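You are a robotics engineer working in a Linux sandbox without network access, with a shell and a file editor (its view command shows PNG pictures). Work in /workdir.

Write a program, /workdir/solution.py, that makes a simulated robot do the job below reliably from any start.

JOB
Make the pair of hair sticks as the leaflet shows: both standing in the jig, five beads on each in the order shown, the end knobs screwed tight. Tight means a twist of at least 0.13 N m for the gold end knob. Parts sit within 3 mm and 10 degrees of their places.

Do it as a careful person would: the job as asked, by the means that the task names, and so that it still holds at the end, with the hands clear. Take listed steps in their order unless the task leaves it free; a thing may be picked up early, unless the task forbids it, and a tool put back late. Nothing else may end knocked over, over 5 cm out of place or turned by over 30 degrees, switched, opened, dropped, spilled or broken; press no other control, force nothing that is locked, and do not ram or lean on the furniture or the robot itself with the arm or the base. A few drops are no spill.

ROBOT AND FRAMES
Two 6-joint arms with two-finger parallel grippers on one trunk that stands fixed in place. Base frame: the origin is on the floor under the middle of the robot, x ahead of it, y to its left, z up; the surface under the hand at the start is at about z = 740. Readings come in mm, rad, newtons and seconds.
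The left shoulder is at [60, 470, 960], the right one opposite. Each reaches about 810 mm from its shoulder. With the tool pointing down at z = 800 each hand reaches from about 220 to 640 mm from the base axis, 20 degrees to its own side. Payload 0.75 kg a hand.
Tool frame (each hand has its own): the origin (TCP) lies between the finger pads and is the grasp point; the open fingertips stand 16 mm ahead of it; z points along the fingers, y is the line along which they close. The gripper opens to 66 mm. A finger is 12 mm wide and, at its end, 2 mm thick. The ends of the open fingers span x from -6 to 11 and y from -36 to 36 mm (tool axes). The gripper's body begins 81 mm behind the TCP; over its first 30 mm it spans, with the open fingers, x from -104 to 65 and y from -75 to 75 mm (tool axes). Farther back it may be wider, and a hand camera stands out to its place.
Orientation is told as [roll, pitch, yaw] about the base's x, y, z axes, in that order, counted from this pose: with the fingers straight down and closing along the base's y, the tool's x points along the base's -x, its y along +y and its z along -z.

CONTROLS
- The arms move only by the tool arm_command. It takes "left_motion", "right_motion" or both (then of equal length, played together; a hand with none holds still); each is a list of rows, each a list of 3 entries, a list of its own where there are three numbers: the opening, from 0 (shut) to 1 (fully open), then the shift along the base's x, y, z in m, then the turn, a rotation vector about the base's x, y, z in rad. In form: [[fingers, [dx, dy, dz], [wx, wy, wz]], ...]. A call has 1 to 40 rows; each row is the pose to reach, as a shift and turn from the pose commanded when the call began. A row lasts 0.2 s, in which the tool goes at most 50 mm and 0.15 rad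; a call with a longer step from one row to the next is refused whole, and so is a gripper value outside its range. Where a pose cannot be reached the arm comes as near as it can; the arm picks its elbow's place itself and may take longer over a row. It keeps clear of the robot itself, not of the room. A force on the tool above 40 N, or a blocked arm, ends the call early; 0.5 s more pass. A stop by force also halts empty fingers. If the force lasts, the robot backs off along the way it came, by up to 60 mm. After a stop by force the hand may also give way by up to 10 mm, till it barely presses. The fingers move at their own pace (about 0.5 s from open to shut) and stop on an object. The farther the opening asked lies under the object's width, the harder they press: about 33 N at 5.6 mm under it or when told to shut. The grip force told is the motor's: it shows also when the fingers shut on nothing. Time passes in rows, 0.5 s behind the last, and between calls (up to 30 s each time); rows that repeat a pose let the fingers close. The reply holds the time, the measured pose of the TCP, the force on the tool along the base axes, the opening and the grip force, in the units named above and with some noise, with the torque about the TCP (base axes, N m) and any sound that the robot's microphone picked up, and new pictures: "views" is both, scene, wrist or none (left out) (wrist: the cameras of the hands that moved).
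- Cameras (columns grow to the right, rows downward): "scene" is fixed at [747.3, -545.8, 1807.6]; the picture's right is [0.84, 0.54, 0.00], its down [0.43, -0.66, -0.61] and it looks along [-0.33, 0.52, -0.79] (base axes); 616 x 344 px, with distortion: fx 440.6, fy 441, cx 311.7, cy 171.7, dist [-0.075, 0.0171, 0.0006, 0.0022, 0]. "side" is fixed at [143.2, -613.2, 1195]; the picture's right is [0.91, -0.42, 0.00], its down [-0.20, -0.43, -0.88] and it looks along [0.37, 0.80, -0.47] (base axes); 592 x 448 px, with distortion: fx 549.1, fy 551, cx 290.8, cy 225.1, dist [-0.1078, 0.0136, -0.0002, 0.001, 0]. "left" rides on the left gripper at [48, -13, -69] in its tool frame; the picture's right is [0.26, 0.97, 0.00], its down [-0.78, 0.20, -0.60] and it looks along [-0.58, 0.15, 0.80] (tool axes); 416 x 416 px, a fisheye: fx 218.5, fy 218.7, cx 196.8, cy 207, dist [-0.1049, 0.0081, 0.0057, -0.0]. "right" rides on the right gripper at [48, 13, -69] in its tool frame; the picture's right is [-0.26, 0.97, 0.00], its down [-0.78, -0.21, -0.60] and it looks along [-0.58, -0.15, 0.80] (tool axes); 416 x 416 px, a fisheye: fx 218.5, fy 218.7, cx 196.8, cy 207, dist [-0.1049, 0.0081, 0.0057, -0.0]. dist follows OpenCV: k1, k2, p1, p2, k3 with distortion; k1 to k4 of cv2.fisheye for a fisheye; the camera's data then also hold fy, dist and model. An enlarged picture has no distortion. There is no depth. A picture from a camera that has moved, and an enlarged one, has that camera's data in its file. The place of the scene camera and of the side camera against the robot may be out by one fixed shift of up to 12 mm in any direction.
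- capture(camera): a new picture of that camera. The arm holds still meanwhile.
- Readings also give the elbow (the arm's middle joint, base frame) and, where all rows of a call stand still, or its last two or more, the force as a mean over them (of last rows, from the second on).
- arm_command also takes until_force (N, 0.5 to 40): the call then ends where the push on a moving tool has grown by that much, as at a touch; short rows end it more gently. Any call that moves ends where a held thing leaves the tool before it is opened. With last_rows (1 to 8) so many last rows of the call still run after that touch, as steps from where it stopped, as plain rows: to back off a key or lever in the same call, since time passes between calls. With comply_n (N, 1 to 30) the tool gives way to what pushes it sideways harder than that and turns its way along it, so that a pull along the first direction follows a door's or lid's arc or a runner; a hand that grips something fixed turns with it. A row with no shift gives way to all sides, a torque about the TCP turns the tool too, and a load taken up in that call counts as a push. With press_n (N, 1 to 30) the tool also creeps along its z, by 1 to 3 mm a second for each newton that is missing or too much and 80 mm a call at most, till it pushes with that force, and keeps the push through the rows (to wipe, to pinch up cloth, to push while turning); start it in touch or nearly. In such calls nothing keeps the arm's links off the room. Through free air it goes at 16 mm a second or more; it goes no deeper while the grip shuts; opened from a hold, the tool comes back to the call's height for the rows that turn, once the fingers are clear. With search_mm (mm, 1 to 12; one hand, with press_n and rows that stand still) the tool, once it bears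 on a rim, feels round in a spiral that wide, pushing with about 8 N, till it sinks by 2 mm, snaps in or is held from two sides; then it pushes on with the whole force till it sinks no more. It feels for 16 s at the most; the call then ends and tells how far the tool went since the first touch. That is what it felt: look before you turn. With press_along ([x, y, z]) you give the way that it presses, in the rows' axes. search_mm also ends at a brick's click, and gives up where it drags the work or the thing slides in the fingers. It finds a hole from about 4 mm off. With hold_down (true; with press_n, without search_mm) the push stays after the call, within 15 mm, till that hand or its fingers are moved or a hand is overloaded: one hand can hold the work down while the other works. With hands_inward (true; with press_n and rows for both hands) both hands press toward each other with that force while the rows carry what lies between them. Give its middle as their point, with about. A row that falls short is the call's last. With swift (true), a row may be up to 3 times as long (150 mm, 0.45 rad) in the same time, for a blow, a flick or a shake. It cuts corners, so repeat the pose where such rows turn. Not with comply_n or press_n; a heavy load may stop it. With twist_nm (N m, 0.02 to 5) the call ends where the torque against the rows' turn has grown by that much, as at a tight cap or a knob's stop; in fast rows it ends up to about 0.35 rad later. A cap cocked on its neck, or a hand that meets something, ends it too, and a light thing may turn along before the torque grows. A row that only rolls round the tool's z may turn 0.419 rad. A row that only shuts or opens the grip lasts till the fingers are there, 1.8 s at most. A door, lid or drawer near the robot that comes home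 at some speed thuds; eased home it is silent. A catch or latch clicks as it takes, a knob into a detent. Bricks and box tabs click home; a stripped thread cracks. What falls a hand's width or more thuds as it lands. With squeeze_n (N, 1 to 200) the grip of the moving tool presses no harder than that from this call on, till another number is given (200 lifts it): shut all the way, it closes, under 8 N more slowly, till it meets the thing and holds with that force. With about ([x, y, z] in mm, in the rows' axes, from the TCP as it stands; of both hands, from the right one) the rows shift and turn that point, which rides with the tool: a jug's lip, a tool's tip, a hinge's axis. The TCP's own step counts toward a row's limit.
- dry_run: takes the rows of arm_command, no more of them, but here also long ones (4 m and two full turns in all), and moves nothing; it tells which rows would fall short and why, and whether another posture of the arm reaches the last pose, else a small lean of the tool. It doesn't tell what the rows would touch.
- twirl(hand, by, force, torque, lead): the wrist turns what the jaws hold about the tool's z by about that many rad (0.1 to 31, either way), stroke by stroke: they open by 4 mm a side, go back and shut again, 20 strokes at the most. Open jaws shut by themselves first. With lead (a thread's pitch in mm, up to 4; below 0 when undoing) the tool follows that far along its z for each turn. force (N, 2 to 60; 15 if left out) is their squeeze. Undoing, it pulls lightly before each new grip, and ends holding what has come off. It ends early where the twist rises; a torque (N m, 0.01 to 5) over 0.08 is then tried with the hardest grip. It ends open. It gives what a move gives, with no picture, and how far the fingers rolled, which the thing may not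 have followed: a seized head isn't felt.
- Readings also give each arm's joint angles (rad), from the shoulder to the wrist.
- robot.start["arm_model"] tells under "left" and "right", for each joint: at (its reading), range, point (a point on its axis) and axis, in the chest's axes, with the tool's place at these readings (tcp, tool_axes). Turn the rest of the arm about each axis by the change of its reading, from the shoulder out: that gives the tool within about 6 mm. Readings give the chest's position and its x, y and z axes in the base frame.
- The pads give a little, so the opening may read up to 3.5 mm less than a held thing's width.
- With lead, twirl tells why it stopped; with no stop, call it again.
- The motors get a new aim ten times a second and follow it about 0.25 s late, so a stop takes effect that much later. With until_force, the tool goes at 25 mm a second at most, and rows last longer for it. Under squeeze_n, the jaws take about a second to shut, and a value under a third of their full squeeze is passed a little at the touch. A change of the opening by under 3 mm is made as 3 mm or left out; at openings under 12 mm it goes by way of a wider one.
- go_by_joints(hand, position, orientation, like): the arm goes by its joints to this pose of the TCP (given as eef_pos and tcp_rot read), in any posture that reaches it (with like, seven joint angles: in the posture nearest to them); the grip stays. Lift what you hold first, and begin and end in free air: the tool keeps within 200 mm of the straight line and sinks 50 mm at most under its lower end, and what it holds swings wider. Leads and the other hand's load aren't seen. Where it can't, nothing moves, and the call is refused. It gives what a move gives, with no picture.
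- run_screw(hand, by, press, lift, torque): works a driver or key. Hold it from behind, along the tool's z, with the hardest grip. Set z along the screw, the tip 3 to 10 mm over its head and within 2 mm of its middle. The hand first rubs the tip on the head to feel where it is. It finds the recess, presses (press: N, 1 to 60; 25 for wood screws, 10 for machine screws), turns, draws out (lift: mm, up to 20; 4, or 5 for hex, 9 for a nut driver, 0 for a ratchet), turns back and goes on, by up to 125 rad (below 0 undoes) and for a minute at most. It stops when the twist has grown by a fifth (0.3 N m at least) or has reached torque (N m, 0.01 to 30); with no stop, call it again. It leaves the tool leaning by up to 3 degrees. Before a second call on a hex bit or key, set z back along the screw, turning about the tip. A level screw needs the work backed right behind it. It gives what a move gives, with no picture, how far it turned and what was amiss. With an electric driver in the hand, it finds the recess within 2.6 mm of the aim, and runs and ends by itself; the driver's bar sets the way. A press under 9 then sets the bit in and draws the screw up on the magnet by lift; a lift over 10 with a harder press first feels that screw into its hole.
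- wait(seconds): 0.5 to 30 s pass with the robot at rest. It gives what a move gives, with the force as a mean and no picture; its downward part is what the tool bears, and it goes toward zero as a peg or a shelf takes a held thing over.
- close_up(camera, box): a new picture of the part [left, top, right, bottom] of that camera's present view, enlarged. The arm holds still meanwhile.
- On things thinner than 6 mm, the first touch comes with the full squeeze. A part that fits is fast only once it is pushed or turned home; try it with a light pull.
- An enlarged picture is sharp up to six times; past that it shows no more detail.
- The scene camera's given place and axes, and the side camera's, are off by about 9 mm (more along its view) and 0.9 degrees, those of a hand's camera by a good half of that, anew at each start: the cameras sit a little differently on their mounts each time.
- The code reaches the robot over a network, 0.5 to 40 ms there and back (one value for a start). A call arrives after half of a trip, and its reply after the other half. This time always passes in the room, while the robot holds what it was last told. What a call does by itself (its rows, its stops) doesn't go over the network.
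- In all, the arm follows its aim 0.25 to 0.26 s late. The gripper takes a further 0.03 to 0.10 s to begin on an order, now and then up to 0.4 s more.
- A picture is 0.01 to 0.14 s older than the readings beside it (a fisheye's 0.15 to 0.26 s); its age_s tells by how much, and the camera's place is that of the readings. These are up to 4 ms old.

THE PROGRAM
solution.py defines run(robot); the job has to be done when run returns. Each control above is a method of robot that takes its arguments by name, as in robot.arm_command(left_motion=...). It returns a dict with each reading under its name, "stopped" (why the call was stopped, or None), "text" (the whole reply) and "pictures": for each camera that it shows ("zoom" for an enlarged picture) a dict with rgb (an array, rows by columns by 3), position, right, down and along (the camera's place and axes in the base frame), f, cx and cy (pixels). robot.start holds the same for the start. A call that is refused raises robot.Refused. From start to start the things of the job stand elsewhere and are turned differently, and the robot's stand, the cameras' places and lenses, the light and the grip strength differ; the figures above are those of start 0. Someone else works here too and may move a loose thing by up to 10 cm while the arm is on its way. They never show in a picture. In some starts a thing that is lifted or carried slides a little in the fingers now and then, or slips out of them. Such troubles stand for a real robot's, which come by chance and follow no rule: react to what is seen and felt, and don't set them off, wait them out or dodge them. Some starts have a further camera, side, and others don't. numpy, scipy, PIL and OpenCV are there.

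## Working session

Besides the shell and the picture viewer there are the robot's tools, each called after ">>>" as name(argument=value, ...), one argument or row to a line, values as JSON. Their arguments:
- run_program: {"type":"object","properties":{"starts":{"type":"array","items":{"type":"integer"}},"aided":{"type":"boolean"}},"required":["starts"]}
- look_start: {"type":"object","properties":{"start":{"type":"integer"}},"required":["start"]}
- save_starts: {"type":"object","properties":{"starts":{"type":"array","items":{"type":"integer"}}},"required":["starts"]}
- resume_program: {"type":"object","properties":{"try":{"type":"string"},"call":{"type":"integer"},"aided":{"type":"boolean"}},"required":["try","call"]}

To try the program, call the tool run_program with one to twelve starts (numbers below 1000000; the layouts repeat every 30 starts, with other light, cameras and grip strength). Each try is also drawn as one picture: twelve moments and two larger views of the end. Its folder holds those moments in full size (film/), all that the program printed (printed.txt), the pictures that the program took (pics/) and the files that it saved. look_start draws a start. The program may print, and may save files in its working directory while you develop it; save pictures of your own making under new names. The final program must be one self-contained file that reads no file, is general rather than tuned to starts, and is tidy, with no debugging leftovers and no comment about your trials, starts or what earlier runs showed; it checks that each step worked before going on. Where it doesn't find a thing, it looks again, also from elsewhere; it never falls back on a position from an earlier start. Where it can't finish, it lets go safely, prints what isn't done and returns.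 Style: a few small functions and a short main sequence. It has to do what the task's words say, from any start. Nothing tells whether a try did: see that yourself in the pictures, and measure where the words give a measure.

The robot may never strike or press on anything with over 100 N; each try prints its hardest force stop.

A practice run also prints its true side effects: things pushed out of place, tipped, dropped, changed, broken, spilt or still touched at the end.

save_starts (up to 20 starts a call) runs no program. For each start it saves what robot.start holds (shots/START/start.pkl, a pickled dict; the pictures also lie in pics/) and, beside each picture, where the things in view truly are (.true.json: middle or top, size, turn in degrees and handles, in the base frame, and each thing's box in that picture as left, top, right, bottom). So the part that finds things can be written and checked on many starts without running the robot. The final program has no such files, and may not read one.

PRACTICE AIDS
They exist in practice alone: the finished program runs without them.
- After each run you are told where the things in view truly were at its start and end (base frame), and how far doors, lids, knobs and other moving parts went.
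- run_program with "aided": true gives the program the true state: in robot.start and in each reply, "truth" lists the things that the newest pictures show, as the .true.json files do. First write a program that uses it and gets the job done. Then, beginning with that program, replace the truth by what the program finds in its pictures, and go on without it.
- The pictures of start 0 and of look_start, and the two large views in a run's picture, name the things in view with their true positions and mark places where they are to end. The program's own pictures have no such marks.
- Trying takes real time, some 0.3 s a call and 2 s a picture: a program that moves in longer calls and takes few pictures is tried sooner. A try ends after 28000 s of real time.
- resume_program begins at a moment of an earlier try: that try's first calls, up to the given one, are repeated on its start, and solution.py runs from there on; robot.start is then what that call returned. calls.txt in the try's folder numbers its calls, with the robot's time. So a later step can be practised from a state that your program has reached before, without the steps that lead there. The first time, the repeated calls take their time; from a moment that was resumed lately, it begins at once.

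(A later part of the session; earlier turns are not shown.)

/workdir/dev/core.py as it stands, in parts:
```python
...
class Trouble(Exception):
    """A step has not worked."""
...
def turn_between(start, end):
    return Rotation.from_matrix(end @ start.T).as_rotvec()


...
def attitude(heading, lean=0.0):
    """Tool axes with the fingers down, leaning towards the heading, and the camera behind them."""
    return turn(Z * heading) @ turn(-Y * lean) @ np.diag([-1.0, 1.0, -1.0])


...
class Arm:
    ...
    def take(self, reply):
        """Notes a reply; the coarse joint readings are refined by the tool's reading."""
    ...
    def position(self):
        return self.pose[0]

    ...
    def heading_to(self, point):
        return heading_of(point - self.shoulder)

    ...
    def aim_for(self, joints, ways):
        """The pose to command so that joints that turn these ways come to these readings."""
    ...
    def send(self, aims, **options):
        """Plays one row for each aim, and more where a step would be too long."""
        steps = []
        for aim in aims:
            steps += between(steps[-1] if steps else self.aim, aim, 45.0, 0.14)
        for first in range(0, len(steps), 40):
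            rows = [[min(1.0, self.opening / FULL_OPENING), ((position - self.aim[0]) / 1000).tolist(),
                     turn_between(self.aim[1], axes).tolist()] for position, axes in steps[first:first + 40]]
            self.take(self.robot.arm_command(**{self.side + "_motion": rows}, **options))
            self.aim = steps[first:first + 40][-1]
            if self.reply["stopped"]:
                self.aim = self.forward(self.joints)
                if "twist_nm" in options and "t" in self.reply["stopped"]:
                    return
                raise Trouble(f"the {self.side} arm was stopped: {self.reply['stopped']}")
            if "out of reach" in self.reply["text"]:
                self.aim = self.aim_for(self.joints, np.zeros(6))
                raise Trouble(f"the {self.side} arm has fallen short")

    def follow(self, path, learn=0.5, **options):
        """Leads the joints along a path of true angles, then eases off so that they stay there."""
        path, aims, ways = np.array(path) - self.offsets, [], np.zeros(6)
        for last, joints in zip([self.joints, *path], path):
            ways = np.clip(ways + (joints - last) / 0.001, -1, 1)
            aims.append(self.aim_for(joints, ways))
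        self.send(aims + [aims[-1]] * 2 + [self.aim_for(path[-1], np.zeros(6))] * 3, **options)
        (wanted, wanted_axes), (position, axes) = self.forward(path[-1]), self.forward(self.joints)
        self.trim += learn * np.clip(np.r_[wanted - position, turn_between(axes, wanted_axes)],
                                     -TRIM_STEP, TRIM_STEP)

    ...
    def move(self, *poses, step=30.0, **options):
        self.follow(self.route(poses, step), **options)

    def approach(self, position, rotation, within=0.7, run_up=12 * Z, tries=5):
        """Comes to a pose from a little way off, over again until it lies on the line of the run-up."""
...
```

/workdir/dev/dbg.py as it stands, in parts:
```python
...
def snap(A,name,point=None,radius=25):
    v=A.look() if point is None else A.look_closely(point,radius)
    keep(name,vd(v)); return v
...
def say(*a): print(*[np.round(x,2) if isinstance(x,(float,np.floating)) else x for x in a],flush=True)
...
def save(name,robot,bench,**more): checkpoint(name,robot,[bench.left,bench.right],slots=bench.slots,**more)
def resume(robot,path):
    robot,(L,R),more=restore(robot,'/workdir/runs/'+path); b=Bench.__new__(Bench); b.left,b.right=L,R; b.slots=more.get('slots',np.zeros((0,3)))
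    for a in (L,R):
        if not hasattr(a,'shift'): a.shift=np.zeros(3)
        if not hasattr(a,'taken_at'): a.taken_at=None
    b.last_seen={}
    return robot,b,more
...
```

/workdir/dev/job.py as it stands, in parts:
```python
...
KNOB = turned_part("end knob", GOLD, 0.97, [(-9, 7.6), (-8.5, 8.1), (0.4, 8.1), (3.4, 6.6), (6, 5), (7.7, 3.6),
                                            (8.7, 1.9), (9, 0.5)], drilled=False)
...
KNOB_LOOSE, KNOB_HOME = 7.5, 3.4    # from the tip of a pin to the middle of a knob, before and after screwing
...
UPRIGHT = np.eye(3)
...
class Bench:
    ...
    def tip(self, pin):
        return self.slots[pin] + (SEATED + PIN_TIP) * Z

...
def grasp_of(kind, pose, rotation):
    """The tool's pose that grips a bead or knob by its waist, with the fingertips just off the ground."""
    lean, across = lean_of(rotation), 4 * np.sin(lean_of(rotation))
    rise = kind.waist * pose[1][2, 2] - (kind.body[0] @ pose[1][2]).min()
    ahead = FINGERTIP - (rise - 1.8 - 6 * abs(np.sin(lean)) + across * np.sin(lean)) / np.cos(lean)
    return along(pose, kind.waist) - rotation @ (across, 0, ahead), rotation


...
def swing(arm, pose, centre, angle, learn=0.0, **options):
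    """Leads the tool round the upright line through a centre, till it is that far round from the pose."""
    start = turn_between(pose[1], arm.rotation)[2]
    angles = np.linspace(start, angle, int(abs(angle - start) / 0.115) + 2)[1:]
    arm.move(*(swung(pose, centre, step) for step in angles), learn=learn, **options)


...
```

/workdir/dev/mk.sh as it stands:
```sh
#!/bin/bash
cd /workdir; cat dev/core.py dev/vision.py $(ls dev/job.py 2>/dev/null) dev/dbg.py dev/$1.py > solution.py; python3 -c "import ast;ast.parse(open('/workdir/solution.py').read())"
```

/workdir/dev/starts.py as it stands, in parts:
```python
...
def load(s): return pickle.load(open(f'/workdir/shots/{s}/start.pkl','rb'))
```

>>> resume_program(
  try="032_start0",
  call=645,
)

```text
start 0: the program ran to its end; ended at 2367 s after 371 calls; force stops 0; side effects: none; picture: runs/037_start0/film.png
truly, at the start (base frame, mm): brown hair stick middle [388.0, 302.0, 764.0], turned 0.0 degrees; gold spacer bead middle [402.0, -141.0, 748.0], turned -116.0 degrees; pink barrel bead middle [398.0, -37.0, 751.0], turned -116.0 degrees; white pearl bead middle [426.0, -205.0, 752.0], turned -116.0 degrees; teal faceted bead middle [422.0, -100.0, 751.0], turned -116.0 degrees; purple drum bead middle [337.0, -160.0, 749.0], turned -116.0 degrees; brown hair stick middle [436.0, 302.0, 764.0], turned 0.0 degrees; gold spacer bead middle [488.0, -81.0, 748.0], turned -116.0 degrees; pink barrel bead middle [382.0, -182.0, 751.0], turned -116.0 degrees; white pearl bead middle [378.0, -78.0, 752.0], turned -116.0 degrees; teal faceted bead middle [357.0, -119.0, 751.0], turned -116.0 degrees; purple drum bead middle [467.0, -122.0, 749.0], turned -116.0 degrees; gold end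 knob middle [539.0, 323.0, 757.0], turned -91.0 degrees; gold end knob middle [537.0, 277.0, 757.0], turned -90.0 degrees; orange barrel bead middle [443.0, -59.0, 751.0], turned -116.0 degrees; bead tray middle [412.0, -121.0, 744.0], turned -116.0 degrees
truly, at the end (base frame, mm): brown hair stick middle [472.0, 40.0, 841.0], turned 88.0 degrees; gold spacer bead middle [472.0, 40.0, 871.0], turned 171.0 degrees; pink barrel bead middle [472.0, 40.0, 883.0], turned 171.0 degrees; white pearl bead middle [472.0, 120.0, 898.0], turned -103.0 degrees; teal faceted bead middle [473.0, 120.0, 913.0], turned -22.0 degrees; purple drum bead middle [472.0, 40.0, 925.0], turned 165.0 degrees; brown hair stick middle [472.0, 120.0, 841.0], turned 88.0 degrees; gold spacer bead middle [472.0, 120.0, 871.0], turned -138.0 degrees; pink barrel bead middle [472.0, 120.0, 883.0], turned -66.0 degrees; white pearl bead middle [472.0, 40.0, 898.0], turned 171.0 degrees; teal faceted bead middle [472.0, 40.0, 913.0], turned 166.0 degrees; purple drum bead middle [472.0, 120.0, 925.0], turned -105.0 degrees; gold end knob middle [472.0, 120.0, 941.0], turned 141.0 degrees; gold end knob middle [472.0, 40.0, 941.0], turned -63.0 degrees; green faceted bead middle [447.0, -163.0, 751.0], turned -116.0 degrees; bead tray middle [412.0, -121.0, 744.0], turned -116.0 degrees
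mmanded pose is now the measured one
stroke [-0.19  0.95  3.08] 14.6 -1.0 0.08 None
stroke [0.41 0.88 0.76] 14.7 0.75 -0.01 stopped in row 4 (left hand): the torque grew by the amount asked; the commanded pose is now the measured one
stroke [-0.02 -0.5   0.7 ] 14.7 0.71 0.01 stopped in row 4 (left hand): the torque grew by the amount asked; the commanded pose is now the measured one
stroke [ 0.55 -0.93 -0.27] 14.7 0.74 0.04 stopped in row 4 (left hand): the torque grew by the amount asked; the commanded pose is now the measured one
held [-0.02 -0.   11.21] [ 0.04  0.35 10.81] [-0.01 -0.01  1.  ] 0.74 14.7
gap [-0.11  0.36  0.91] 0.64
=== 16 setting on the left end knob 2001.6 902
seen end knob [540.98 310.08 758.43] 0.0 [0.09 0.93 0.  ]
seen end knob [539.49 310.87 757.31] 0.0 [0.14 0.88 0.59]
near [539.63 309.98 758.18] 0.81
at [ 0.61 -0.59 -0.89] [-0.87  0.67 11.3 ]
held [-0.87  0.   11.3 ] [-1.21  0.7  11.47] [0.04 0.   1.  ] 0.73 14.7
tip [468.21 107.52 937.38] [-0.77 -0.21 -0.4 ] [0.06, 0.09, 0.08]
held [-0.87  0.   11.3 ] [-1.77  0.36 11.14] [-0.03 -0.01  1.  ] 0.78 14.7
press [ 1.06 -0.02 -0.52]
held [-0.87  0.   11.3 ] [-1.26  0.49 11.83] [0.02 0.   1.  ] 0.77 14.7
gap [0.56 0.28 4.69] 0.79
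=== 17 tightening the left end knob 2081.6 938
stroke [ 0.7  -0.39 -1.29] 15.0 -1.4 -0.01 None
stroke [0.15 0.11 1.31] 14.7 -1.4 -0.02 None
stroke [ 0.34  0.17 -1.36] 14.9 -1.4 -0.07 None
stroke [ 0.23 -0.29 -0.78] 15.0 -1.4 -0.06 None
stroke [ 0.04  0.16 -0.64] 14.7 -1.4 -0.01 None
stroke [ 0.64 -0.46 -0.17] 15.0 -1.4 -0.06 None
stroke [ 0.12 -0.2  -0.14] 14.9 -1.4 -0.06 None
stroke [-0.    0.28  0.3 ] 14.7 -1.4 0.04 None
stroke [-0.12 -0.16 -0.43] 15.0 -1.4 -0.04 None
stroke [-0.11 -0.22  0.78] 14.7 -1.4 -0.01 None
stroke [ 0.05 -0.06 -0.46] 14.9 -1.4 0.01 None
stroke [0.13 0.35 0.59] 14.9 -1.4 0.04 None
stroke [ 0.06 -0.07  0.24] 14.7 -1.4 -0.08 None
stroke [ 0.34 -0.33 -0.6 ] 14.7 -1.4 0.06 None
stroke [-0.06 -0.2  -0.1 ] 14.9 0.38 -0.01 stopped in row 11 (left hand): the torque grew by the amount asked; the commanded pose is now the measured one
stroke [ 0.18  0.72 -2.06] 14.7 1.09 0.04 stopped in row 4 (left hand): the torque grew by the amount asked; the commanded pose is now the measured one
stroke [-0.28  0.66 -1.24] 14.7 1.11 0.04 stopped in row 4 (left hand): the torque grew by the amount asked; the commanded pose is now the measured one
held [-0.01  0.   10.61] [-0.21  0.41  9.45] [-0.   -0.01  1.  ] 0.76 14.7
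gap [-0.2   0.16  0.94] 0.56
END 2367.3
```

```bash
cd /workdir && sed 's/(left hand): the torque grew by the amount asked; the commanded pose is now the measured one//' runs/037_start0/printed.txt | head -90 | cut -c1-110; grep -i -c "crack\|sound" runs/037_start0/log.txt; grep -i "crack\|sound" runs/037_start0/log.txt | sort | uniq -c
```

```text
=== 14 setting on the right end knob 0 645
seen end knob [537.36 264.4  758.02] 0.0 [0.22 0.97 0.66]
seen end knob [537.51 263.91 757.64] 0.0 [0.43 1.   0.65]
near [537.12 264.49 758.32] 0.84
at [0.68 0.31 0.42] [ 0.05 -0.77 11.64]
held [ 0.05 -0.   11.64] [ 0.03  0.67 11.7 ] [-0.02  0.01  1.  ] 0.74 14.9
tip [466.94  26.66 936.8 ] [-0.43 -1.17 -0.42] [0.06, 0.14, 0.09]
held [ 0.05 -0.   11.64] [-0.11  0.4  11.66] [-0.01 -0.01  1.  ] 0.74 14.9
press [ 1.2  -0.32 -0.84]
held [ 0.05 -0.   11.64] [ 0.09  0.49 11.65] [-0.  0.  1.] 0.74 14.9
gap [0.11 0.18 5.08] 0.73
=== 15 tightening the right end knob 1345.3 679
stroke [ 0.36 -0.28  0.32] 14.9 -1.0 0.1 None
stroke [-1.02 -0.95  0.02] 15.0 -1.0 0.07 None
stroke [ 0.16 -0.26  0.04] 15.0 -1.0 0.08 None
stroke [0.42 0.23 0.22] 14.9 -1.0 0.05 None
stroke [-0.75 -0.07  2.89] 14.7 -1.0 -0.06 None
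stroke [ 0.03  0.07 -1.16] 14.7 -1.0 -0.04 None
stroke [-0.65 -0.55  0.1 ] 14.7 -1.0 0.08 None
stroke [-0.24  0.05 -0.89] 14.7 -1.0 -0.08 None
stroke [0.37 0.25 1.23] 15.0 -1.0 -0.03 None
stroke [-0.18  1.26  1.33] 15.0 -1.0 -0.04 None
stroke [-0.02 -0.29 -1.75] 14.9 -1.0 0.08 None
stroke [-0.47 -0.35 -0.68] 14.7 -1.01 0.09 None
stroke [ 0.31 -1.   -1.38] 14.7 -1.0 0.07 None
stroke [0.   0.11 0.17] 14.7 -1.0 0.0 None
stroke [-0.65 -0.53  0.87] 14.7 -1.0 0.0 None
stroke [ 0.79  0.49 -0.11] 14.9 -1.0 0.01 None
stroke [-1.03 -0.29  0.51] 14.9 -1.0 0.07 None
stroke [ 0.03 -0.58  2.04] 14.9 -1.0 0.07 None
stroke [-0.22  0.47 -0.22] 14.7 -1.0 0.1 None
stroke [ 0.46  0.66 -0.47] 14.7 0.24 0.04 stopped in row 9 
Trying again: the end knob is not in the left hand.
stroke [ 0.37 -1.08  5.1 ] 14.6 -1.0 0.21 None
stroke [ 0.07  0.65 -0.83] 14.7 -1.0 0.06 None
stroke [-0.99 -0.64  2.26] 14.6 0.56 0.03 stopped in row 5 
stroke [ 0.17  0.4  -0.68] 14.7 0.2 0.0 stopped in row 9 
stroke [ 0.96  0.84 -1.82] 14.7 -0.99 0.06 None
stroke [ 0.03 -0.1  -0.42] 14.7 0.19 0.01 stopped in row 10 
stroke [-0.98 -0.    0.56] 14.7 -1.0 0.0 None
stroke [0.04 0.65 1.7 ] 14.7 0.17 -0.03 stopped in row 10 
stroke [0.19 0.71 2.55] 14.7 0.59 -0.01 stopped in row 6 
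stroke [-1.08 -0.85 -1.61] 14.7 -1.0 0.05 None
stroke [ 0.16  0.18 -0.45] 14.7 -1.0 0.07 None
stroke [-0.75 -0.78  1.03] 14.7 -1.01 0.17 None
stroke [1.03 0.2  1.18] 14.7 0.16 0.05 stopped in row 10 
stroke [ 0.41  0.29 -0.93] 14.7 -1.0 0.05 None
stroke [ 0.27  0.25 -0.89] 14.7 0.76 -0.01 stopped in row 3 
stroke [-0.72 -0.37  2.06] 14.7 0.14 -0.01 stopped in row 10 
stroke [-0.15  0.64 -1.24] 14.7 -0.99 0.02 None
stroke [-0.12 -0.15 -0.09] 14.7 0.75 0.0 stopped in row 4 
stroke [0.33 0.4  0.12] 14.7 0.13 -0.02 stopped in row 10 
stroke [-0.4   1.31 -0.71] 14.7 -1.0 0.17 None
stroke [0.03 0.12 1.17] 14.7 0.76 -0.02 stopped in row 3 
stroke [-0.07 -0.26 -0.49] 14.7 -1.0 0.18 None
stroke [-0.84 -0.76 -0.01] 14.7 -1.0 0.07 None
stroke [0.79 0.18 0.07] 14.7 -1.0 0.15 None
stroke [ 0.38 -0.37 -4.09] 14.9 0.13 0.03 stopped in row 10 
stroke [-0.19  0.95  3.08] 14.6 -1.0 0.08 None
stroke [0.41 0.88 0.76] 14.7 0.75 -0.01 stopped in row 4 
stroke [-0.02 -0.5   0.7 ] 14.7 0.71 0.01 stopped in row 4 
stroke [ 0.55 -0.93 -0.27] 14.7 0.74 0.04 stopped in row 4 
held [-0.02 -0.   11.21] [ 0.04  0.35 10.81] [-0.01 -0.01  1.  ] 0.74 14.7
gap [-0.11  0.36  0.91] 0.64
=== 16 setting on the left end knob 2001.6 902
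seen end knob [540.98 310.08 758.43] 0.0 [0.09 0.93 0.  ]
seen end knob [539.49 310.87 757.31] 0.0 [0.14 0.88 0.59]
near [539.63 309.98 758.18] 0.81
at [ 0.61 -0.59 -0.89] [-0.87  0.67 11.3 ]
held [-0.87  0.   11.3 ] [-1.21  0.7  11.47] [0.04 0.   1.  ] 0.73 14.7
tip [468.21 107.52 937.38] [-0.77 -0.21 -0.4 ] [0.06, 0.09, 0.08]
held [-0.87  0.   11.3 ] [-1.77  0.36 11.14] [-0.03 -0.01  1.  ] 0.78 14.7
press [ 1.06 -0.02 -0.52]
held [-0.87  0.   11.3 ] [-1.26  0.49 11.83] [0.02 0.   1.  ] 0.77 14.7
gap [0.56 0.28 4.69] 0.79
=== 17 tightening the left end knob 2081.6 938
stroke [ 0.7  -0.39 -1.29] 15.0 -1.4 -0.01 None
stroke [0.15 0.11 1.31] 14.7 -1.4 -0.02 None
stroke [ 0.34  0.17 -1.36] 14.9 -1.4 -0.07 None
stroke [ 0.23 -0.29 -0.78] 15.0 -1.4 -0.06 None
stroke [ 0.04  0.16 -0.64] 14.7 -1.4 -0.01 None
stroke [ 0.64 -0.46 -0.17] 15.0 -1.4 -0.06 None
stroke [ 0.12 -0.2  -0.14] 14.9 -1.4 -0.06 None
stroke [-0.    0.28  0.3 ] 14.7 -1.4 0.04 None
stroke [-0.12 -0.16 -0.43] 15.0 -1.4 -0.04 None
stroke [-0.11 -0.22  0.78] 14.7 -1.4 -0.01 None
stroke [ 0.05 -0.06 -0.46] 14.9 -1.4 0.01 None
stroke [0.13 0.35 0.59] 14.9 -1.4 0.04 None
stroke [ 0.06 -0.07  0.24] 14.7 -1.4 -0.08 None
stroke [ 0.34 -0.33 -0.6 ] 14.7 -1.4 0.06 None
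0
```

View /workdir/runs/037_start0/film.png

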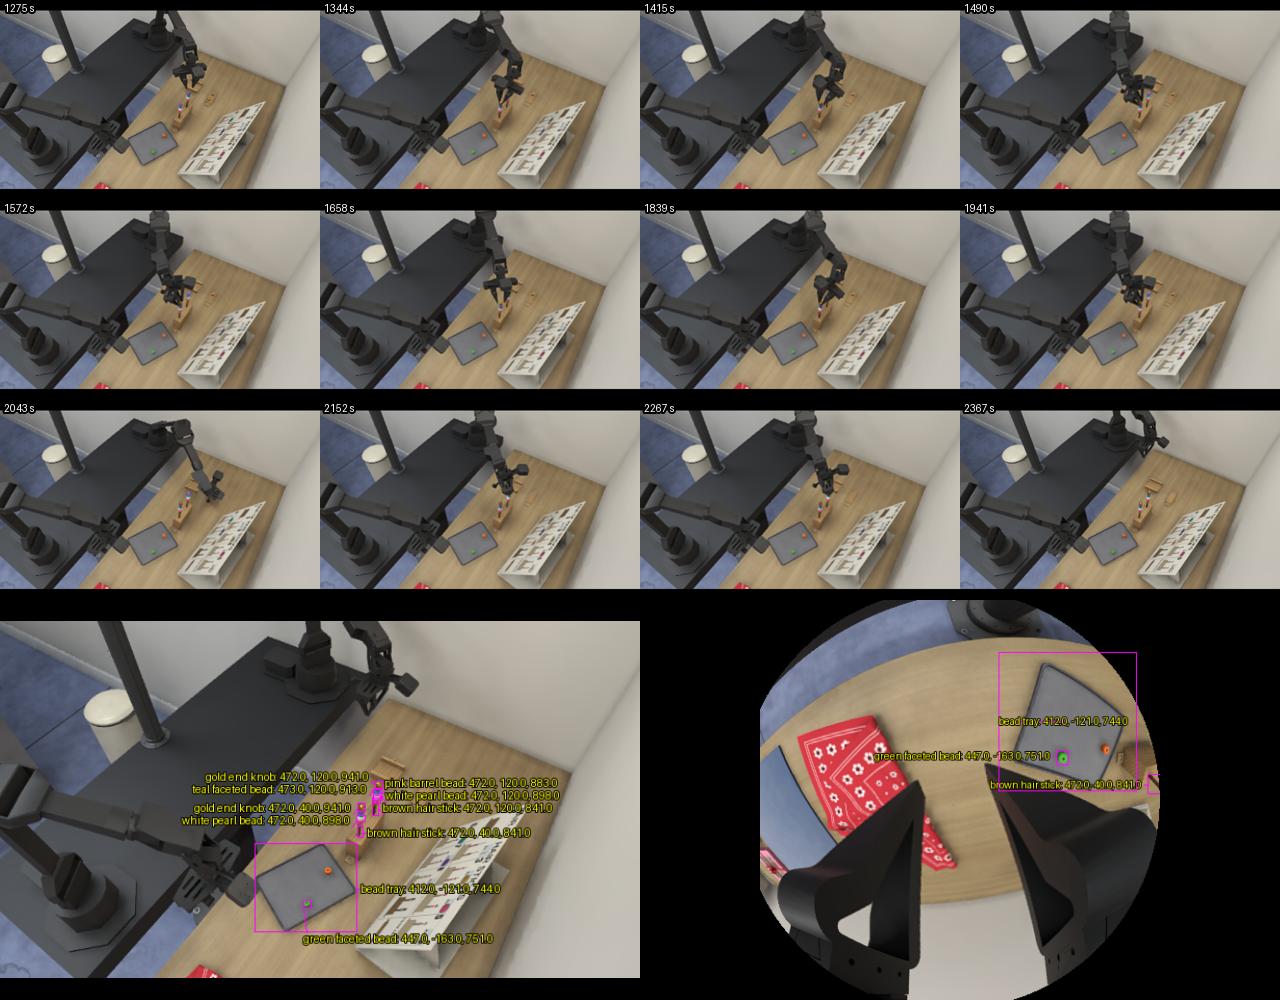

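```bash
cd /workdir && python3 -c "
import pickle
for i in (14,15,16,17): print(i,pickle.load(open(f'runs/037_start0/ck_{i}.pkl','rb'))[0])"; grep -n "^--- \|stopped in" runs/037_start0/log.txt | grep -A5 -m1 "stopped in"; awk '/^--- 76[1-7] /{p=1} /^--- 768 /{p=0} p' runs/037_start0/log.txt | grep "^---\|left_eef\|left_grip\|left_wrist_f\|stopped" | cut -c1-100 | paste - - - - | cut -c1-220
cat > dev/e25.py <<'EOF'
def main(robot):
    robot,b,more=resume(robot,'037_start0/ck_17.pkl')
    arm=b.left; tip=b.tip(1); arm.opening=30.
    for lean in (0.3,0.45,0.6,0.05):
      for deeper in (0,2.5,-2.5):
        grip=grasp_of(KNOB,(tip+(KNOB_HOME-deeper)*Z,UPRIGHT),attitude(arm.heading_to(tip),lean)); out=[]
        arm.move(grip); arm.approach(*grip)
        for T in (0.14,0.17,0.2,0.23,0.26,0.3):
            swing(arm,grip,tip,0.6,learn=0.4); z=arm.position[2]-grip[0][2]
            arm.grip(0); w=arm.width
            swing(arm,grip,tip,-0.6,twist_nm=T)
            st=bool(arm.reply['stopped']); out.append(f"{T}:{'Y' if st else 'n'}({turn_between(grip[1],arm.rotation)[2]:.1f},z{z:.0f},w{w})")
            arm.move(arm.pose,learn=0.); arm.grip(30)
            if not st and T>0.15: break
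        v=snap(arm,'k',tip,22); tr=robot.last.get('truth',[])
        say(lean,deeper,*out,[t['yaw'] for t in tr if ('knob' in t['name'] or 'stick' in t['name']) and t['centre'][1]>100])
EOF
dev/mk.sh e25
```

```text
14 679
15 902
16 938
17 1015
2486:stopped in row 9 (left hand): the torque grew by the amount asked; the commanded pose is now the measured one
2487:--- 767 arm_command {'left_motion': 3}
2510:--- 768 arm_command {'left_motion': 12}
2533:--- 769 arm_command {'left_motion': 3}
2556:--- 770 arm_command {'left_motion': 3}
2579:--- 771 arm_command {'left_motion': 7}
--- 761 arm_command {'left_motion': 3}	left_eef_pos: [470.2, 35.8, 954.6]	left_wrist_force: [-4.6, 6.5, -0.6]	left_gripper_width: 14.9
--- 762 arm_command {'left_motion': 23, 'twist_nm': 0.16}	left_eef_pos: [472.4, 41.8, 942.4]	left_wrist_force: [6.2, -7.4, 3.6]	left_gripper_width: 14.7
--- 763 arm_command {'left_motion': 3}	left_eef_pos: [473.5, 42.9, 942.5]	left_wrist_force: [-4.1, 3.2, -2.6]	left_gripper_width: 29.8
--- 764 arm_command {'left_motion': 23}	left_eef_pos: [471.0, 36.3, 954.1]	left_wrist_force: [-4.1, 5.0, -2.8]	left_gripper_width: 29.8
--- 765 arm_command {'left_motion': 3}	left_eef_pos: [470.8, 36.3, 954.4]	left_wrist_force: [-4.6, 7.8, 0.2]	left_gripper_width: 14.7
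--- 766 arm_command {'left_motion': 23, 'twist_nm': 0.16}	left_eef_pos: [469.0, 41.1, 949.9]	left_wrist_force: [-6.7, 7.7, 1.1]	left_gripper_width: 14.7
stopped in row 9 (left hand): the torque grew by the amount asked; the commanded pose is now the mea	--- 767 arm_command {'left_motion': 3}	left_eef_pos: [469.5, 40.6, 951.3]	left_wrist_force: [-5.6, 7.4, -1.6]
left_gripper_width: 29.8			
```

>>> resume_program(
  try="037_start0",
  call=1015,
  aided=true,
)

```text
start 0: the program ran to its end; ended at 2844 s after 246 calls; force stops 0; side effects: none; picture: runs/038_start0/film.png
truly, at the start (base frame, mm): brown hair stick middle [388.0, 302.0, 764.0], turned 0.0 degrees; gold spacer bead middle [402.0, -141.0, 748.0], turned -116.0 degrees; pink barrel bead middle [398.0, -37.0, 751.0], turned -116.0 degrees; white pearl bead middle [426.0, -205.0, 752.0], turned -116.0 degrees; teal faceted bead middle [422.0, -100.0, 751.0], turned -116.0 degrees; purple drum bead middle [337.0, -160.0, 749.0], turned -116.0 degrees; brown hair stick middle [436.0, 302.0, 764.0], turned 0.0 degrees; gold spacer bead middle [488.0, -81.0, 748.0], turned -116.0 degrees; pink barrel bead middle [382.0, -182.0, 751.0], turned -116.0 degrees; white pearl bead middle [378.0, -78.0, 752.0], turned -116.0 degrees; teal faceted bead middle [357.0, -119.0, 751.0], turned -116.0 degrees; purple drum bead middle [467.0, -122.0, 749.0], turned -116.0 degrees; gold end knob middle [539.0, 323.0, 757.0], turned -91.0 degrees; gold end knob middle [537.0, 277.0, 757.0], turned -90.0 degrees; orange barrel bead middle [443.0, -59.0, 751.0], turned -116.0 degrees; bead tray middle [412.0, -121.0, 744.0], turned -116.0 degrees
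truly, at the end (base frame, mm): brown hair stick middle [472.0, 40.0, 841.0], turned 88.0 degrees; gold spacer bead middle [472.0, 40.0, 871.0], turned 171.0 degrees; pink barrel bead middle [472.0, 40.0, 883.0], turned 171.0 degrees; white pearl bead middle [473.0, 118.0, 898.0], turned -149.0 degrees; teal faceted bead middle [474.0, 118.0, 913.0], turned -71.0 degrees; purple drum bead middle [472.0, 40.0, 925.0], turned 165.0 degrees; brown hair stick middle [473.0, 119.0, 841.0], turned 90.0 degrees; gold spacer bead middle [473.0, 118.0, 871.0], turned 175.0 degrees; pink barrel bead middle [473.0, 118.0, 883.0], turned -113.0 degrees; white pearl bead middle [472.0, 40.0, 898.0], turned 171.0 degrees; teal faceted bead middle [472.0, 40.0, 913.0], turned 166.0 degrees; purple drum bead middle [474.0, 118.0, 925.0], turned -151.0 degrees; gold end knob middle [474.0, 118.0, 941.0], turned 143.0 degrees; gold end knob middle [472.0, 40.0, 941.0], turned -63.0 degrees; green faceted bead middle [447.0, -163.0, 751.0], turned -116.0 degrees; orange barrel bead middle [443.0, -59.0, 751.0], turned -116.0 degrees
0.3 0 0.14:Y(0.4,z-0,w14.7) 0.17:Y(0.4,z-0,w14.7) 0.2:n(-0.6,z-1,w14.7) [86.0, 139.0]
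0.3 2.5 0.14:Y(0.4,z-1,w14.7) 0.17:Y(0.4,z-1,w14.7) 0.2:Y(0.4,z0,w14.7) 0.23:n(-0.6,z-0,w14.7) [88.0, 141.0]
0.3 -2.5 0.14:Y(0.4,z-1,w14.7) 0.17:Y(0.3,z-2,w14.7) 0.2:n(-0.6,z0,w14.7) [88.0, 140.0]
0.45 0 0.14:Y(0.4,z-1,w14.7) 0.17:Y(0.3,z0,w14.7) 0.2:n(-0.6,z-1,w14.7) [88.0, 140.0]
0.45 2.5 0.14:Y(0.4,z-1,w14.7) 0.17:n(-0.6,z-1,w14.7) [87.0, 140.0]
0.45 -2.5 0.14:n(-0.6,z1,w14.7) 0.17:n(-0.6,z-0,w14.7) [88.0, 140.0]
0.6 0 0.14:Y(0.4,z1,w14.7) 0.17:n(-0.6,z-1,w14.7) [89.0, 141.0]
0.6 2.5 0.14:n(-0.6,z-0,w14.7) 0.17:n(-0.6,z-0,w14.7) [87.0, 139.0]
0.6 -2.5 0.14:n(-0.6,z0,w14.7) 0.17:n(-0.6,z-0,w14.7) [90.0, 143.0]
0.05 0 0.14:Y(0.4,z-2,w14.7) 0.17:Y(0.4,z-3,w14.7) 0.2:n(-0.6,z2,w14.7) [90.0, 143.0]
0.05 2.5 0.14:Y(0.4,z-2,w14.7) 0.17:Y(0.4,z-1,w14.7) 0.2:Y(0.4,z0,w14.7) 0.23:Y(0.4,z0,w14.7) 0.26:n(-0.6,z0,w14.7) [88.0, 141.0]
0.05 -2.5 0.14:Y(0.4,z-2,w14.7) 0.17:Y(0.4,z-1,w14.7) 0.2:n(-0.6,z0,w14.7) [90.0, 143.0]
```

```bash
cd /workdir && awk '/^--- 76[8-9] /{p=1} /^--- 772 /{p=0} p' runs/037_start0/log.txt | grep "^---\|left_eef\|left_grip\|left_wrist_f\|left_grasp" | cut -c1-100 | paste - - - - - | cut -c1-220
```

```text
--- 768 arm_command {'left_motion': 12}	left_eef_pos: [472.6, 32.9, 967.7]	left_wrist_force: [-5.9, 9.0, -3.5]	left_gripper_width: 29.8	left_grasp_force: 0.1
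--- 769 arm_command {'left_motion': 3}	left_eef_pos: [472.4, 32.5, 969.1]	left_wrist_force: [-6.0, 8.1, -2.5]	left_gripper_width: 0.0	left_grasp_force: 25.7
--- 770 arm_command {'left_motion': 3}	left_eef_pos: [472.8, 32.7, 969.4]	left_wrist_force: [4.1, -5.3, 1.8]	left_gripper_width: 15.0	left_grasp_force: 0.0
--- 771 arm_command {'left_motion': 7}	left_eef_pos: [474.6, 31.9, 995.3]	left_wrist_force: [-6.7, 9.4, -3.3]	left_gripper_width: 15.0	left_grasp_force: 0.1
```

```bash
cd /workdir && cat > tmp/logv.py <<'EOF'
import re,sys
def parse(f):
    out=[]
    for blk in open(f).read().split('--- ')[1:]:
        L=blk.split('\n'); d={'n':int(L[0].split()[0]),'call':L[0],'extra':[]}
        for l in L[1:]:
            m=re.match(r'(left_\w+|right_\w+|clock|left_joint angles|right_joint angles): (.*)',l)
            if m: d[m.group(1)]=m.group(2)
            elif l and not l.startswith(('chest','left_mean','right_mean','left joints','right joints')): d['extra'].append(l)
        out.append(d)
    return out
if __name__=='__main__':
    P=parse(sys.argv[1]); a,b=int(sys.argv[2]),int(sys.argv[3]); s=sys.argv[4] if len(sys.argv)>4 else 'left'
    for d in P:
        if a<=d['n']<=b: print(d['call'][:46].replace("arm_command ",""),d.get(s+'_eef_pos',''),d.get(s+'_wrist_force',''),d.get(s+'_gripper_width',''),[e[:90] for e in d['extra']] or '')
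EOF
python3 - <<'EOF'
exec(open('/workdir/tmp/logv.py').read().split("if __name__")[0])
P=parse('/workdir/runs/037_start0/log.txt')
for i,d in enumerate(P):
    if any('stopped' in e for e in d['extra']):
        print(d['n'],[e[:18] for e in d['extra']],[eval(q['left_eef_pos'])[2] for q in P[i-1:i+4] if 'left_eef_pos' in q],d['left_wrist_force'])
EOF
```

```text
766 ['stopped in row 9 ('] [954.4, 949.9, 951.3, 967.7, 969.1] [-6.7, 7.7, 1.1]
793 ['stopped in row 5 ('] [957.0, 954.8, 955.7, 953.9, 954.2] [-7.0, 8.4, -0.6]
797 ['stopped in row 9 ('] [954.2, 950.3, 951.9, 952.8, 952.8] [-7.3, 8.3, 0.7]
805 ['stopped in row 10 '] [954.9, 949.0, 949.4, 955.1, 955.2] [-4.0, 5.5, 1.1]
813 ['stopped in row 10 '] [956.7, 950.8, 951.3, 957.1, 957.2] [-3.3, 3.8, -0.1]
817 ['stopped in row 6 ('] [957.2, 955.4, 957.2, 952.9, 953.3] [-6.1, 10.1, 0.3]
833 ['stopped in row 10 '] [955.9, 949.9, 951.2, 953.7, 953.6] [-4.6, 7.2, 0.1]
841 ['stopped in row 3 ('] [954.2, 952.9, 954.4, 956.5, 956.6] [-7.5, 9.6, 0.6]
845 ['stopped in row 10 '] [956.6, 950.5, 950.9, 953.5, 953.4] [-4.2, 5.4, 0.2]
853 ['stopped in row 4 ('] [955.0, 953.3, 954.6, 954.5, 954.9] [-7.6, 10.3, -0.6]
857 ['stopped in row 10 '] [954.9, 948.8, 949.0, 953.8, 954.2] [-1.9, 3.7, -0.5]
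865 ['stopped in row 3 ('] [955.9, 954.6, 956.0, 954.0, 953.8] [-6.9, 9.8, -1.2]
881 ['stopped in row 10 '] [951.0, 945.6, 945.9, 957.7, 957.7] [-1.7, 2.1, 0.1]
889 ['stopped in row 4 ('] [955.7, 954.3, 954.7, 955.1, 955.4] [-7.4, 9.5, -0.5]
893 ['stopped in row 4 ('] [955.4, 954.1, 954.7, 954.2, 954.4] [-6.3, 10.3, 0.3]
897 ['stopped in row 4 ('] [954.4, 953.0, 954.3] [-6.1, 9.9, 0.8]
1002 ['stopped in row 11 '] [954.3, 950.8, 950.9, 952.2, 952.3] [-5.2, 4.7, 0.5]
1006 ['stopped in row 4 ('] [952.3, 952.0, 953.8, 952.9, 953.1] [-5.7, 7.5, -0.8]
1010 ['stopped in row 4 ('] [953.1, 952.5, 952.9] [-6.5, 7.3, 0.0]
```

```bash
cd /workdir && python3 - <<'EOF'
s=open('dev/core.py').read()
old=s[s.index('            if self.reply["stopped"]:'):s.index('    def follow(')]
new='''            if self.reply["stopped"] or "out of reach" in self.reply["text"]:
                self.aim = self.aim_for(self.joints, np.zeros(6))
                if "torque" in str(self.reply["stopped"]):
                    return
                raise Trouble(f"the {self.side} arm was stopped: {self.reply['stopped'] or 'out of reach'}")

'''
s=s.replace(old,new)
open('dev/core.py','w').write(s)
EOF
cat > dev/e26.py <<'EOF'
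def rel(robot,arm,tip):
    v=snap(arm,'k',tip,22); tr=robot.last.get('truth',[])
    k=[t['yaw'] for t in tr if 'knob' in t['name'] and t['centre'][1]>100][0]; s=[t['yaw'] for t in tr if 'stick' in t['name'] and t['centre'][1]>100]
    return f"{k:.0f}/{s[0]:.0f}={k-s[0]:.0f}" if s else f'{k}'
def main(robot):
    robot,b,more=resume(robot,'037_start0/ck_16.pkl')
    arm=b.left; tip=b.tip(1); arm.opening=30.
    def G(lean,deeper=0): 
        g=grasp_of(KNOB,(tip+(KNOB_HOME-deeper)*Z,UPRIGHT),attitude(arm.heading_to(tip),lean)); arm.move(g); arm.approach(*g); return g
    grip=G(0.3)
    for i in range(14):
        swing(arm,grip,tip,1.4,learn=0.4); arm.grip(0); swing(arm,grip,tip,-1.4); arm.grip(30)
    swing(arm,grip,tip,0,learn=0.4); save('near',robot,b)
    grip=G(0.6)
    swing(arm,grip,tip,0.9,learn=0.4); arm.grip(0); out=[]
    for a in np.arange(0.5,-0.9,-0.1):
        swing(arm,grip,tip,a); out.append(rel(robot,arm,tip))
    say(*out); arm.grip(30)
    for lean,deeper,n in ((0.6,0,5),(0.45,0,3),(0.3,0,3),(0.05,2.5,3)):
        grip=G(lean,deeper); out=[rel(robot,arm,tip)]
        for i in range(n):
            swing(arm,grip,tip,0.8,learn=0.4); arm.grip(0); swing(arm,grip,tip,-0.8); arm.grip(30); out.append(rel(robot,arm,tip))
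        say(lean,*out)
EOF
dev/mk.sh e26
```

```text
(no output)
```

>>> resume_program(
  try="037_start0",
  call=938,
  aided=true,
)

```text
start 0: the program crashed; ended at 2561 s after 193 calls; force stops 0; side effects: finial is still touched; picture: runs/039_start0/film.png
truly, at the start (base frame, mm): brown hair stick middle [388.0, 302.0, 764.0], turned 0.0 degrees; gold spacer bead middle [402.0, -141.0, 748.0], turned -116.0 degrees; pink barrel bead middle [398.0, -37.0, 751.0], turned -116.0 degrees; white pearl bead middle [426.0, -205.0, 752.0], turned -116.0 degrees; teal faceted bead middle [422.0, -100.0, 751.0], turned -116.0 degrees; purple drum bead middle [337.0, -160.0, 749.0], turned -116.0 degrees; brown hair stick middle [436.0, 302.0, 764.0], turned 0.0 degrees; gold spacer bead middle [488.0, -81.0, 748.0], turned -116.0 degrees; pink barrel bead middle [382.0, -182.0, 751.0], turned -116.0 degrees; white pearl bead middle [378.0, -78.0, 752.0], turned -116.0 degrees; teal faceted bead middle [357.0, -119.0, 751.0], turned -116.0 degrees; purple drum bead middle [467.0, -122.0, 749.0], turned -116.0 degrees; gold end knob middle [539.0, 323.0, 757.0], turned -91.0 degrees; gold end knob middle [537.0, 277.0, 757.0], turned -90.0 degrees; orange barrel bead middle [443.0, -59.0, 751.0], turned -116.0 degrees; bead tray middle [412.0, -121.0, 744.0], turned -116.0 degrees
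truly, at the end (base frame, mm): brown hair stick middle [472.0, 40.0, 841.0], turned 88.0 degrees; gold spacer bead middle [472.0, 40.0, 871.0], turned 171.0 degrees; pink barrel bead middle [472.0, 40.0, 883.0], turned 171.0 degrees; white pearl bead middle [476.0, 117.0, 898.0], turned -157.0 degrees; teal faceted bead middle [476.0, 116.0, 913.0], turned -77.0 degrees; purple drum bead middle [472.0, 40.0, 925.0], turned 165.0 degrees; brown hair stick middle [473.0, 118.0, 841.0], turned 90.0 degrees; gold spacer bead middle [475.0, 118.0, 871.0], turned 163.0 degrees; pink barrel bead middle [475.0, 117.0, 883.0], turned -125.0 degrees; white pearl bead middle [472.0, 40.0, 898.0], turned 171.0 degrees; teal faceted bead middle [472.0, 40.0, 913.0], turned 166.0 degrees; purple drum bead middle [476.0, 116.0, 925.0], turned -156.0 degrees; gold end knob middle [477.0, 115.0, 940.0], turned 142.0 degrees; gold end knob middle [472.0, 40.0, 941.0], turned -63.0 degrees; orange barrel bead middle [443.0, -59.0, 751.0], turned -116.0 degrees; green faceted bead middle [447.0, -163.0, 751.0], turned -116.0 degrees
133/81=52 132/79=53 132/80=52 134/81=53 134/82=52 134/82=52 134/82=52 133/81=52 133/81=52 133/81=52 134/82=52 135/82=53 134/82=52 133/81=52
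0.6 138/86=52 142/89=53 138/86=52 145/93=52 147/94=53 140/88=52
0.45 140/88=52 138/86=52 138/86=52 140/87=53
0.3 140/87=53 140/88=52 147/94=53 145/92=53
Traceback (most recent call last):
  File "solution.py", line 1476, in run
    try: main(robot)
         ~~~~^^^^^^^
  File "solution.py", line 1530, in main
    swing(arm,grip,tip,0.8,learn=0.4); arm.grip(0); swing(arm,grip,tip,-0.8); arm.grip(30); out.append(rel(robot,arm,tip))
                                                    ~~~~~^^^^^^^^^^^^^^^^^^^
  File "solution.py", line 1300, in swing
    arm.move(*(swung(pose, centre, step) for step in angles), learn=learn, **options)
    ~~~~~~~~^^^^^^^^^^^^^^^^^^^^^^^^^^^^^^^^^^^^^^^^^^^^^^^^^^^^^^^^^^^^^^^^^^^^^^^^^
  File "solution.py", line 327, in move
    self.follow(self.route(poses, step), **options)
    ~~~~~~~~~~~^^^^^^^^^^^^^^^^^^^^^^^^^^^^^^^^^^^^
  File "solution.py", line 265, in follow
    self.send(aims + [aims[-1]] * 2 + [self.aim_for(path[-1], np.zeros(6))] * 3, **options)
    ~~~~~~~~~^^^^^^^^^^^^^^^^^^^^^^^^^^^^^^^^^^^^^^^^^^^^^^^^^^^^^^^^^^^^^^^^^^^^^^^^^^^^^^
  File "solution.py", line 257, in send
    raise Trouble(f"the {self.side} arm was stopped: {self.reply['stopped'] or 'out of reach'}")
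<run_path>.Trouble: the left arm was stopped: stopped in row 13 (left hand): the held thing left the tool; the commanded pose is now the measured one
```

```bash
cd /workdir && python3 -c "
import pickle
print(pickle.load(open(f'runs/039_start0/ck_near.pkl','rb'))[0])"; python3 tmp/logv.py runs/039_start0/log.txt 988 1002
cat > dev/e27.py <<'EOF'
def rel(robot,arm,tip):
    v=snap(arm,'k',tip,22); tr=robot.last.get('truth',[])
    k=[t for t in tr if 'knob' in t['name'] and t['centre'][1]>100][0]; s=[t['yaw'] for t in tr if 'stick' in t['name'] and t['centre'][1]>100]
    return f"{k['yaw']:.0f}/{s[0]:.0f}={k['yaw']-s[0]:.0f}" if s else f'{k}'
def main(robot):
    r0=robot.start
    robot,b,more=resume(robot,'039_start0/ck_near.pkl')
    arm=b.left; tip=b.tip(1); arm.opening=30.; arm.take(r0); arm.aim=arm.aim_for(arm.joints,np.zeros(6))
    def G(lean,deeper=0): 
        g=grasp_of(KNOB,(tip+(KNOB_HOME-deeper)*Z,UPRIGHT),attitude(arm.heading_to(tip),lean)); arm.move(g); arm.approach(*g); return g
    grip=G(0.3); say(rel(robot,arm,tip))
    grip=G(0.6)
    for i in range(12):
        swing(arm,grip,tip,0.8,learn=0.4); arm.grip(0); swing(arm,grip,tip,-0.8 if i<2 else 0.2,twist_nm=0.08 if i<5 else 0.13)
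        st=bool(arm.reply['stopped']); a=turn_between(grip[1],arm.rotation)[2]; r=rel(robot,arm,tip); arm.grip(30)
        say(i,st,a,r,rel(robot,arm,tip))
EOF
dev/mk.sh e27
```

```text
998
988 {'left_motion': 30} [475.4, 124.0, 946.0] [2.2, -2.1, -0.9] 14.9 
989 {'left_motion': 3} [475.4, 124.0, 946.2] [2.1, -1.9, -0.7] 29.9 
990 {'left_motion': 31} [473.3, 116.7, 954.1] [-2.6, 3.0, -2.3] 29.9 
991 {'left_motion': 3} [473.3, 116.7, 954.3] [0.2, -0.7, -0.4] 14.7 
992 {'left_motion': 30} [475.8, 124.0, 945.6] [3.7, -2.7, -0.1] 14.7 
993 {'left_motion': 3} [475.7, 124.0, 945.6] [4.9, -3.2, 0.5] 29.8 
994 {'left_motion': 31} [473.6, 116.3, 954.7] [0.1, -1.3, -0.9] 29.8 
995 {'left_motion': 3} [473.7, 116.2, 954.9] [0.6, 0.4, 0.0] 14.9 
996 {'left_motion': 30} [475.1, 124.4, 945.7] [5.1, -4.2, 1.3] 14.7 
997 {'left_motion': 3} [475.1, 124.3, 945.9] [-0.1, 0.8, -0.2] 29.8 
998 {'left_motion': 19} [472.7, 120.7, 950.7] [1.3, -0.5, -0.5] 29.8 
999 {'left_motion': 8} [465.6, 119.6, 948.6] [2.1, -2.2, 1.1] 29.8 
1000 {'left_motion': 6} [466.6, 121.5, 958.9] [-0.9, 1.8, -1.9] 29.8 
1001 {'left_motion': 9} [465.9, 121.2, 945.9] [-1.4, 1.2, -2.4] 29.8 
1002 {'left_motion': 6} [466.0, 120.1, 960.0] [2.1, -1.2, 0.4] 29.8 
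```

>>> resume_program(
  try="039_start0",
  call=993,
  aided=true,
)

```text
start 0: the program ran to its end; ended at 2430 s after 89 calls; force stops 0; side effects: none; picture: runs/040_start0/film.png
truly, at the start (base frame, mm): brown hair stick middle [388.0, 302.0, 764.0], turned 0.0 degrees; gold spacer bead middle [402.0, -141.0, 748.0], turned -116.0 degrees; pink barrel bead middle [398.0, -37.0, 751.0], turned -116.0 degrees; white pearl bead middle [426.0, -205.0, 752.0], turned -116.0 degrees; teal faceted bead middle [422.0, -100.0, 751.0], turned -116.0 degrees; purple drum bead middle [337.0, -160.0, 749.0], turned -116.0 degrees; brown hair stick middle [436.0, 302.0, 764.0], turned 0.0 degrees; gold spacer bead middle [488.0, -81.0, 748.0], turned -116.0 degrees; pink barrel bead middle [382.0, -182.0, 751.0], turned -116.0 degrees; white pearl bead middle [378.0, -78.0, 752.0], turned -116.0 degrees; teal faceted bead middle [357.0, -119.0, 751.0], turned -116.0 degrees; purple drum bead middle [467.0, -122.0, 749.0], turned -116.0 degrees; gold end knob middle [539.0, 323.0, 757.0], turned -91.0 degrees; gold end knob middle [537.0, 277.0, 757.0], turned -90.0 degrees; orange barrel bead middle [443.0, -59.0, 751.0], turned -116.0 degrees; bead tray middle [412.0, -121.0, 744.0], turned -116.0 degrees
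truly, at the end (base frame, mm): brown hair stick middle [472.0, 40.0, 841.0], turned 88.0 degrees; pink barrel bead middle [472.0, 40.0, 883.0], turned 171.0 degrees; white pearl bead middle [472.0, 121.0, 898.0], turned -143.0 degrees; teal faceted bead middle [472.0, 121.0, 913.0], turned -64.0 degrees; purple drum bead middle [472.0, 40.0, 925.0], turned 165.0 degrees; brown hair stick middle [472.0, 120.0, 841.0], turned 86.0 degrees; gold spacer bead middle [472.0, 121.0, 871.0], turned -177.0 degrees; pink barrel bead middle [472.0, 121.0, 883.0], turned -105.0 degrees; white pearl bead middle [472.0, 40.0, 898.0], turned 171.0 degrees; teal faceted bead middle [472.0, 40.0, 913.0], turned 166.0 degrees; purple drum bead middle [472.0, 121.0, 925.0], turned -155.0 degrees; gold end knob middle [472.0, 121.0, 941.0], turned 138.0 degrees; gold end knob middle [472.0, 40.0, 941.0], turned -63.0 degrees; orange barrel bead middle [443.0, -59.0, 751.0], turned -116.0 degrees; green faceted bead middle [447.0, -163.0, 751.0], turned -116.0 degrees; bead tray middle [412.0, -121.0, 744.0], turned -116.0 degrees
-157/88=-245
0 True -0.79 132/80=52 145/93=52
1 True 0.45 135/82=53 143/91=52
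2 True 0.53 135/83=52 141/88=53
3 False 0.2 134/81=53 144/92=52
4 True 0.51 135/83=52 140/87=53
5 True 0.46 133/81=52 144/91=53
6 True 0.42 134/82=52 140/87=53
7 False 0.2 134/81=53 139/86=53
8 False 0.2 134/81=53 139/86=53
9 True 0.41 134/81=53 138/86=52
10 False 0.2 134/81=53 138/86=52
11 True 0.43 134/82=52 138/86=52
```

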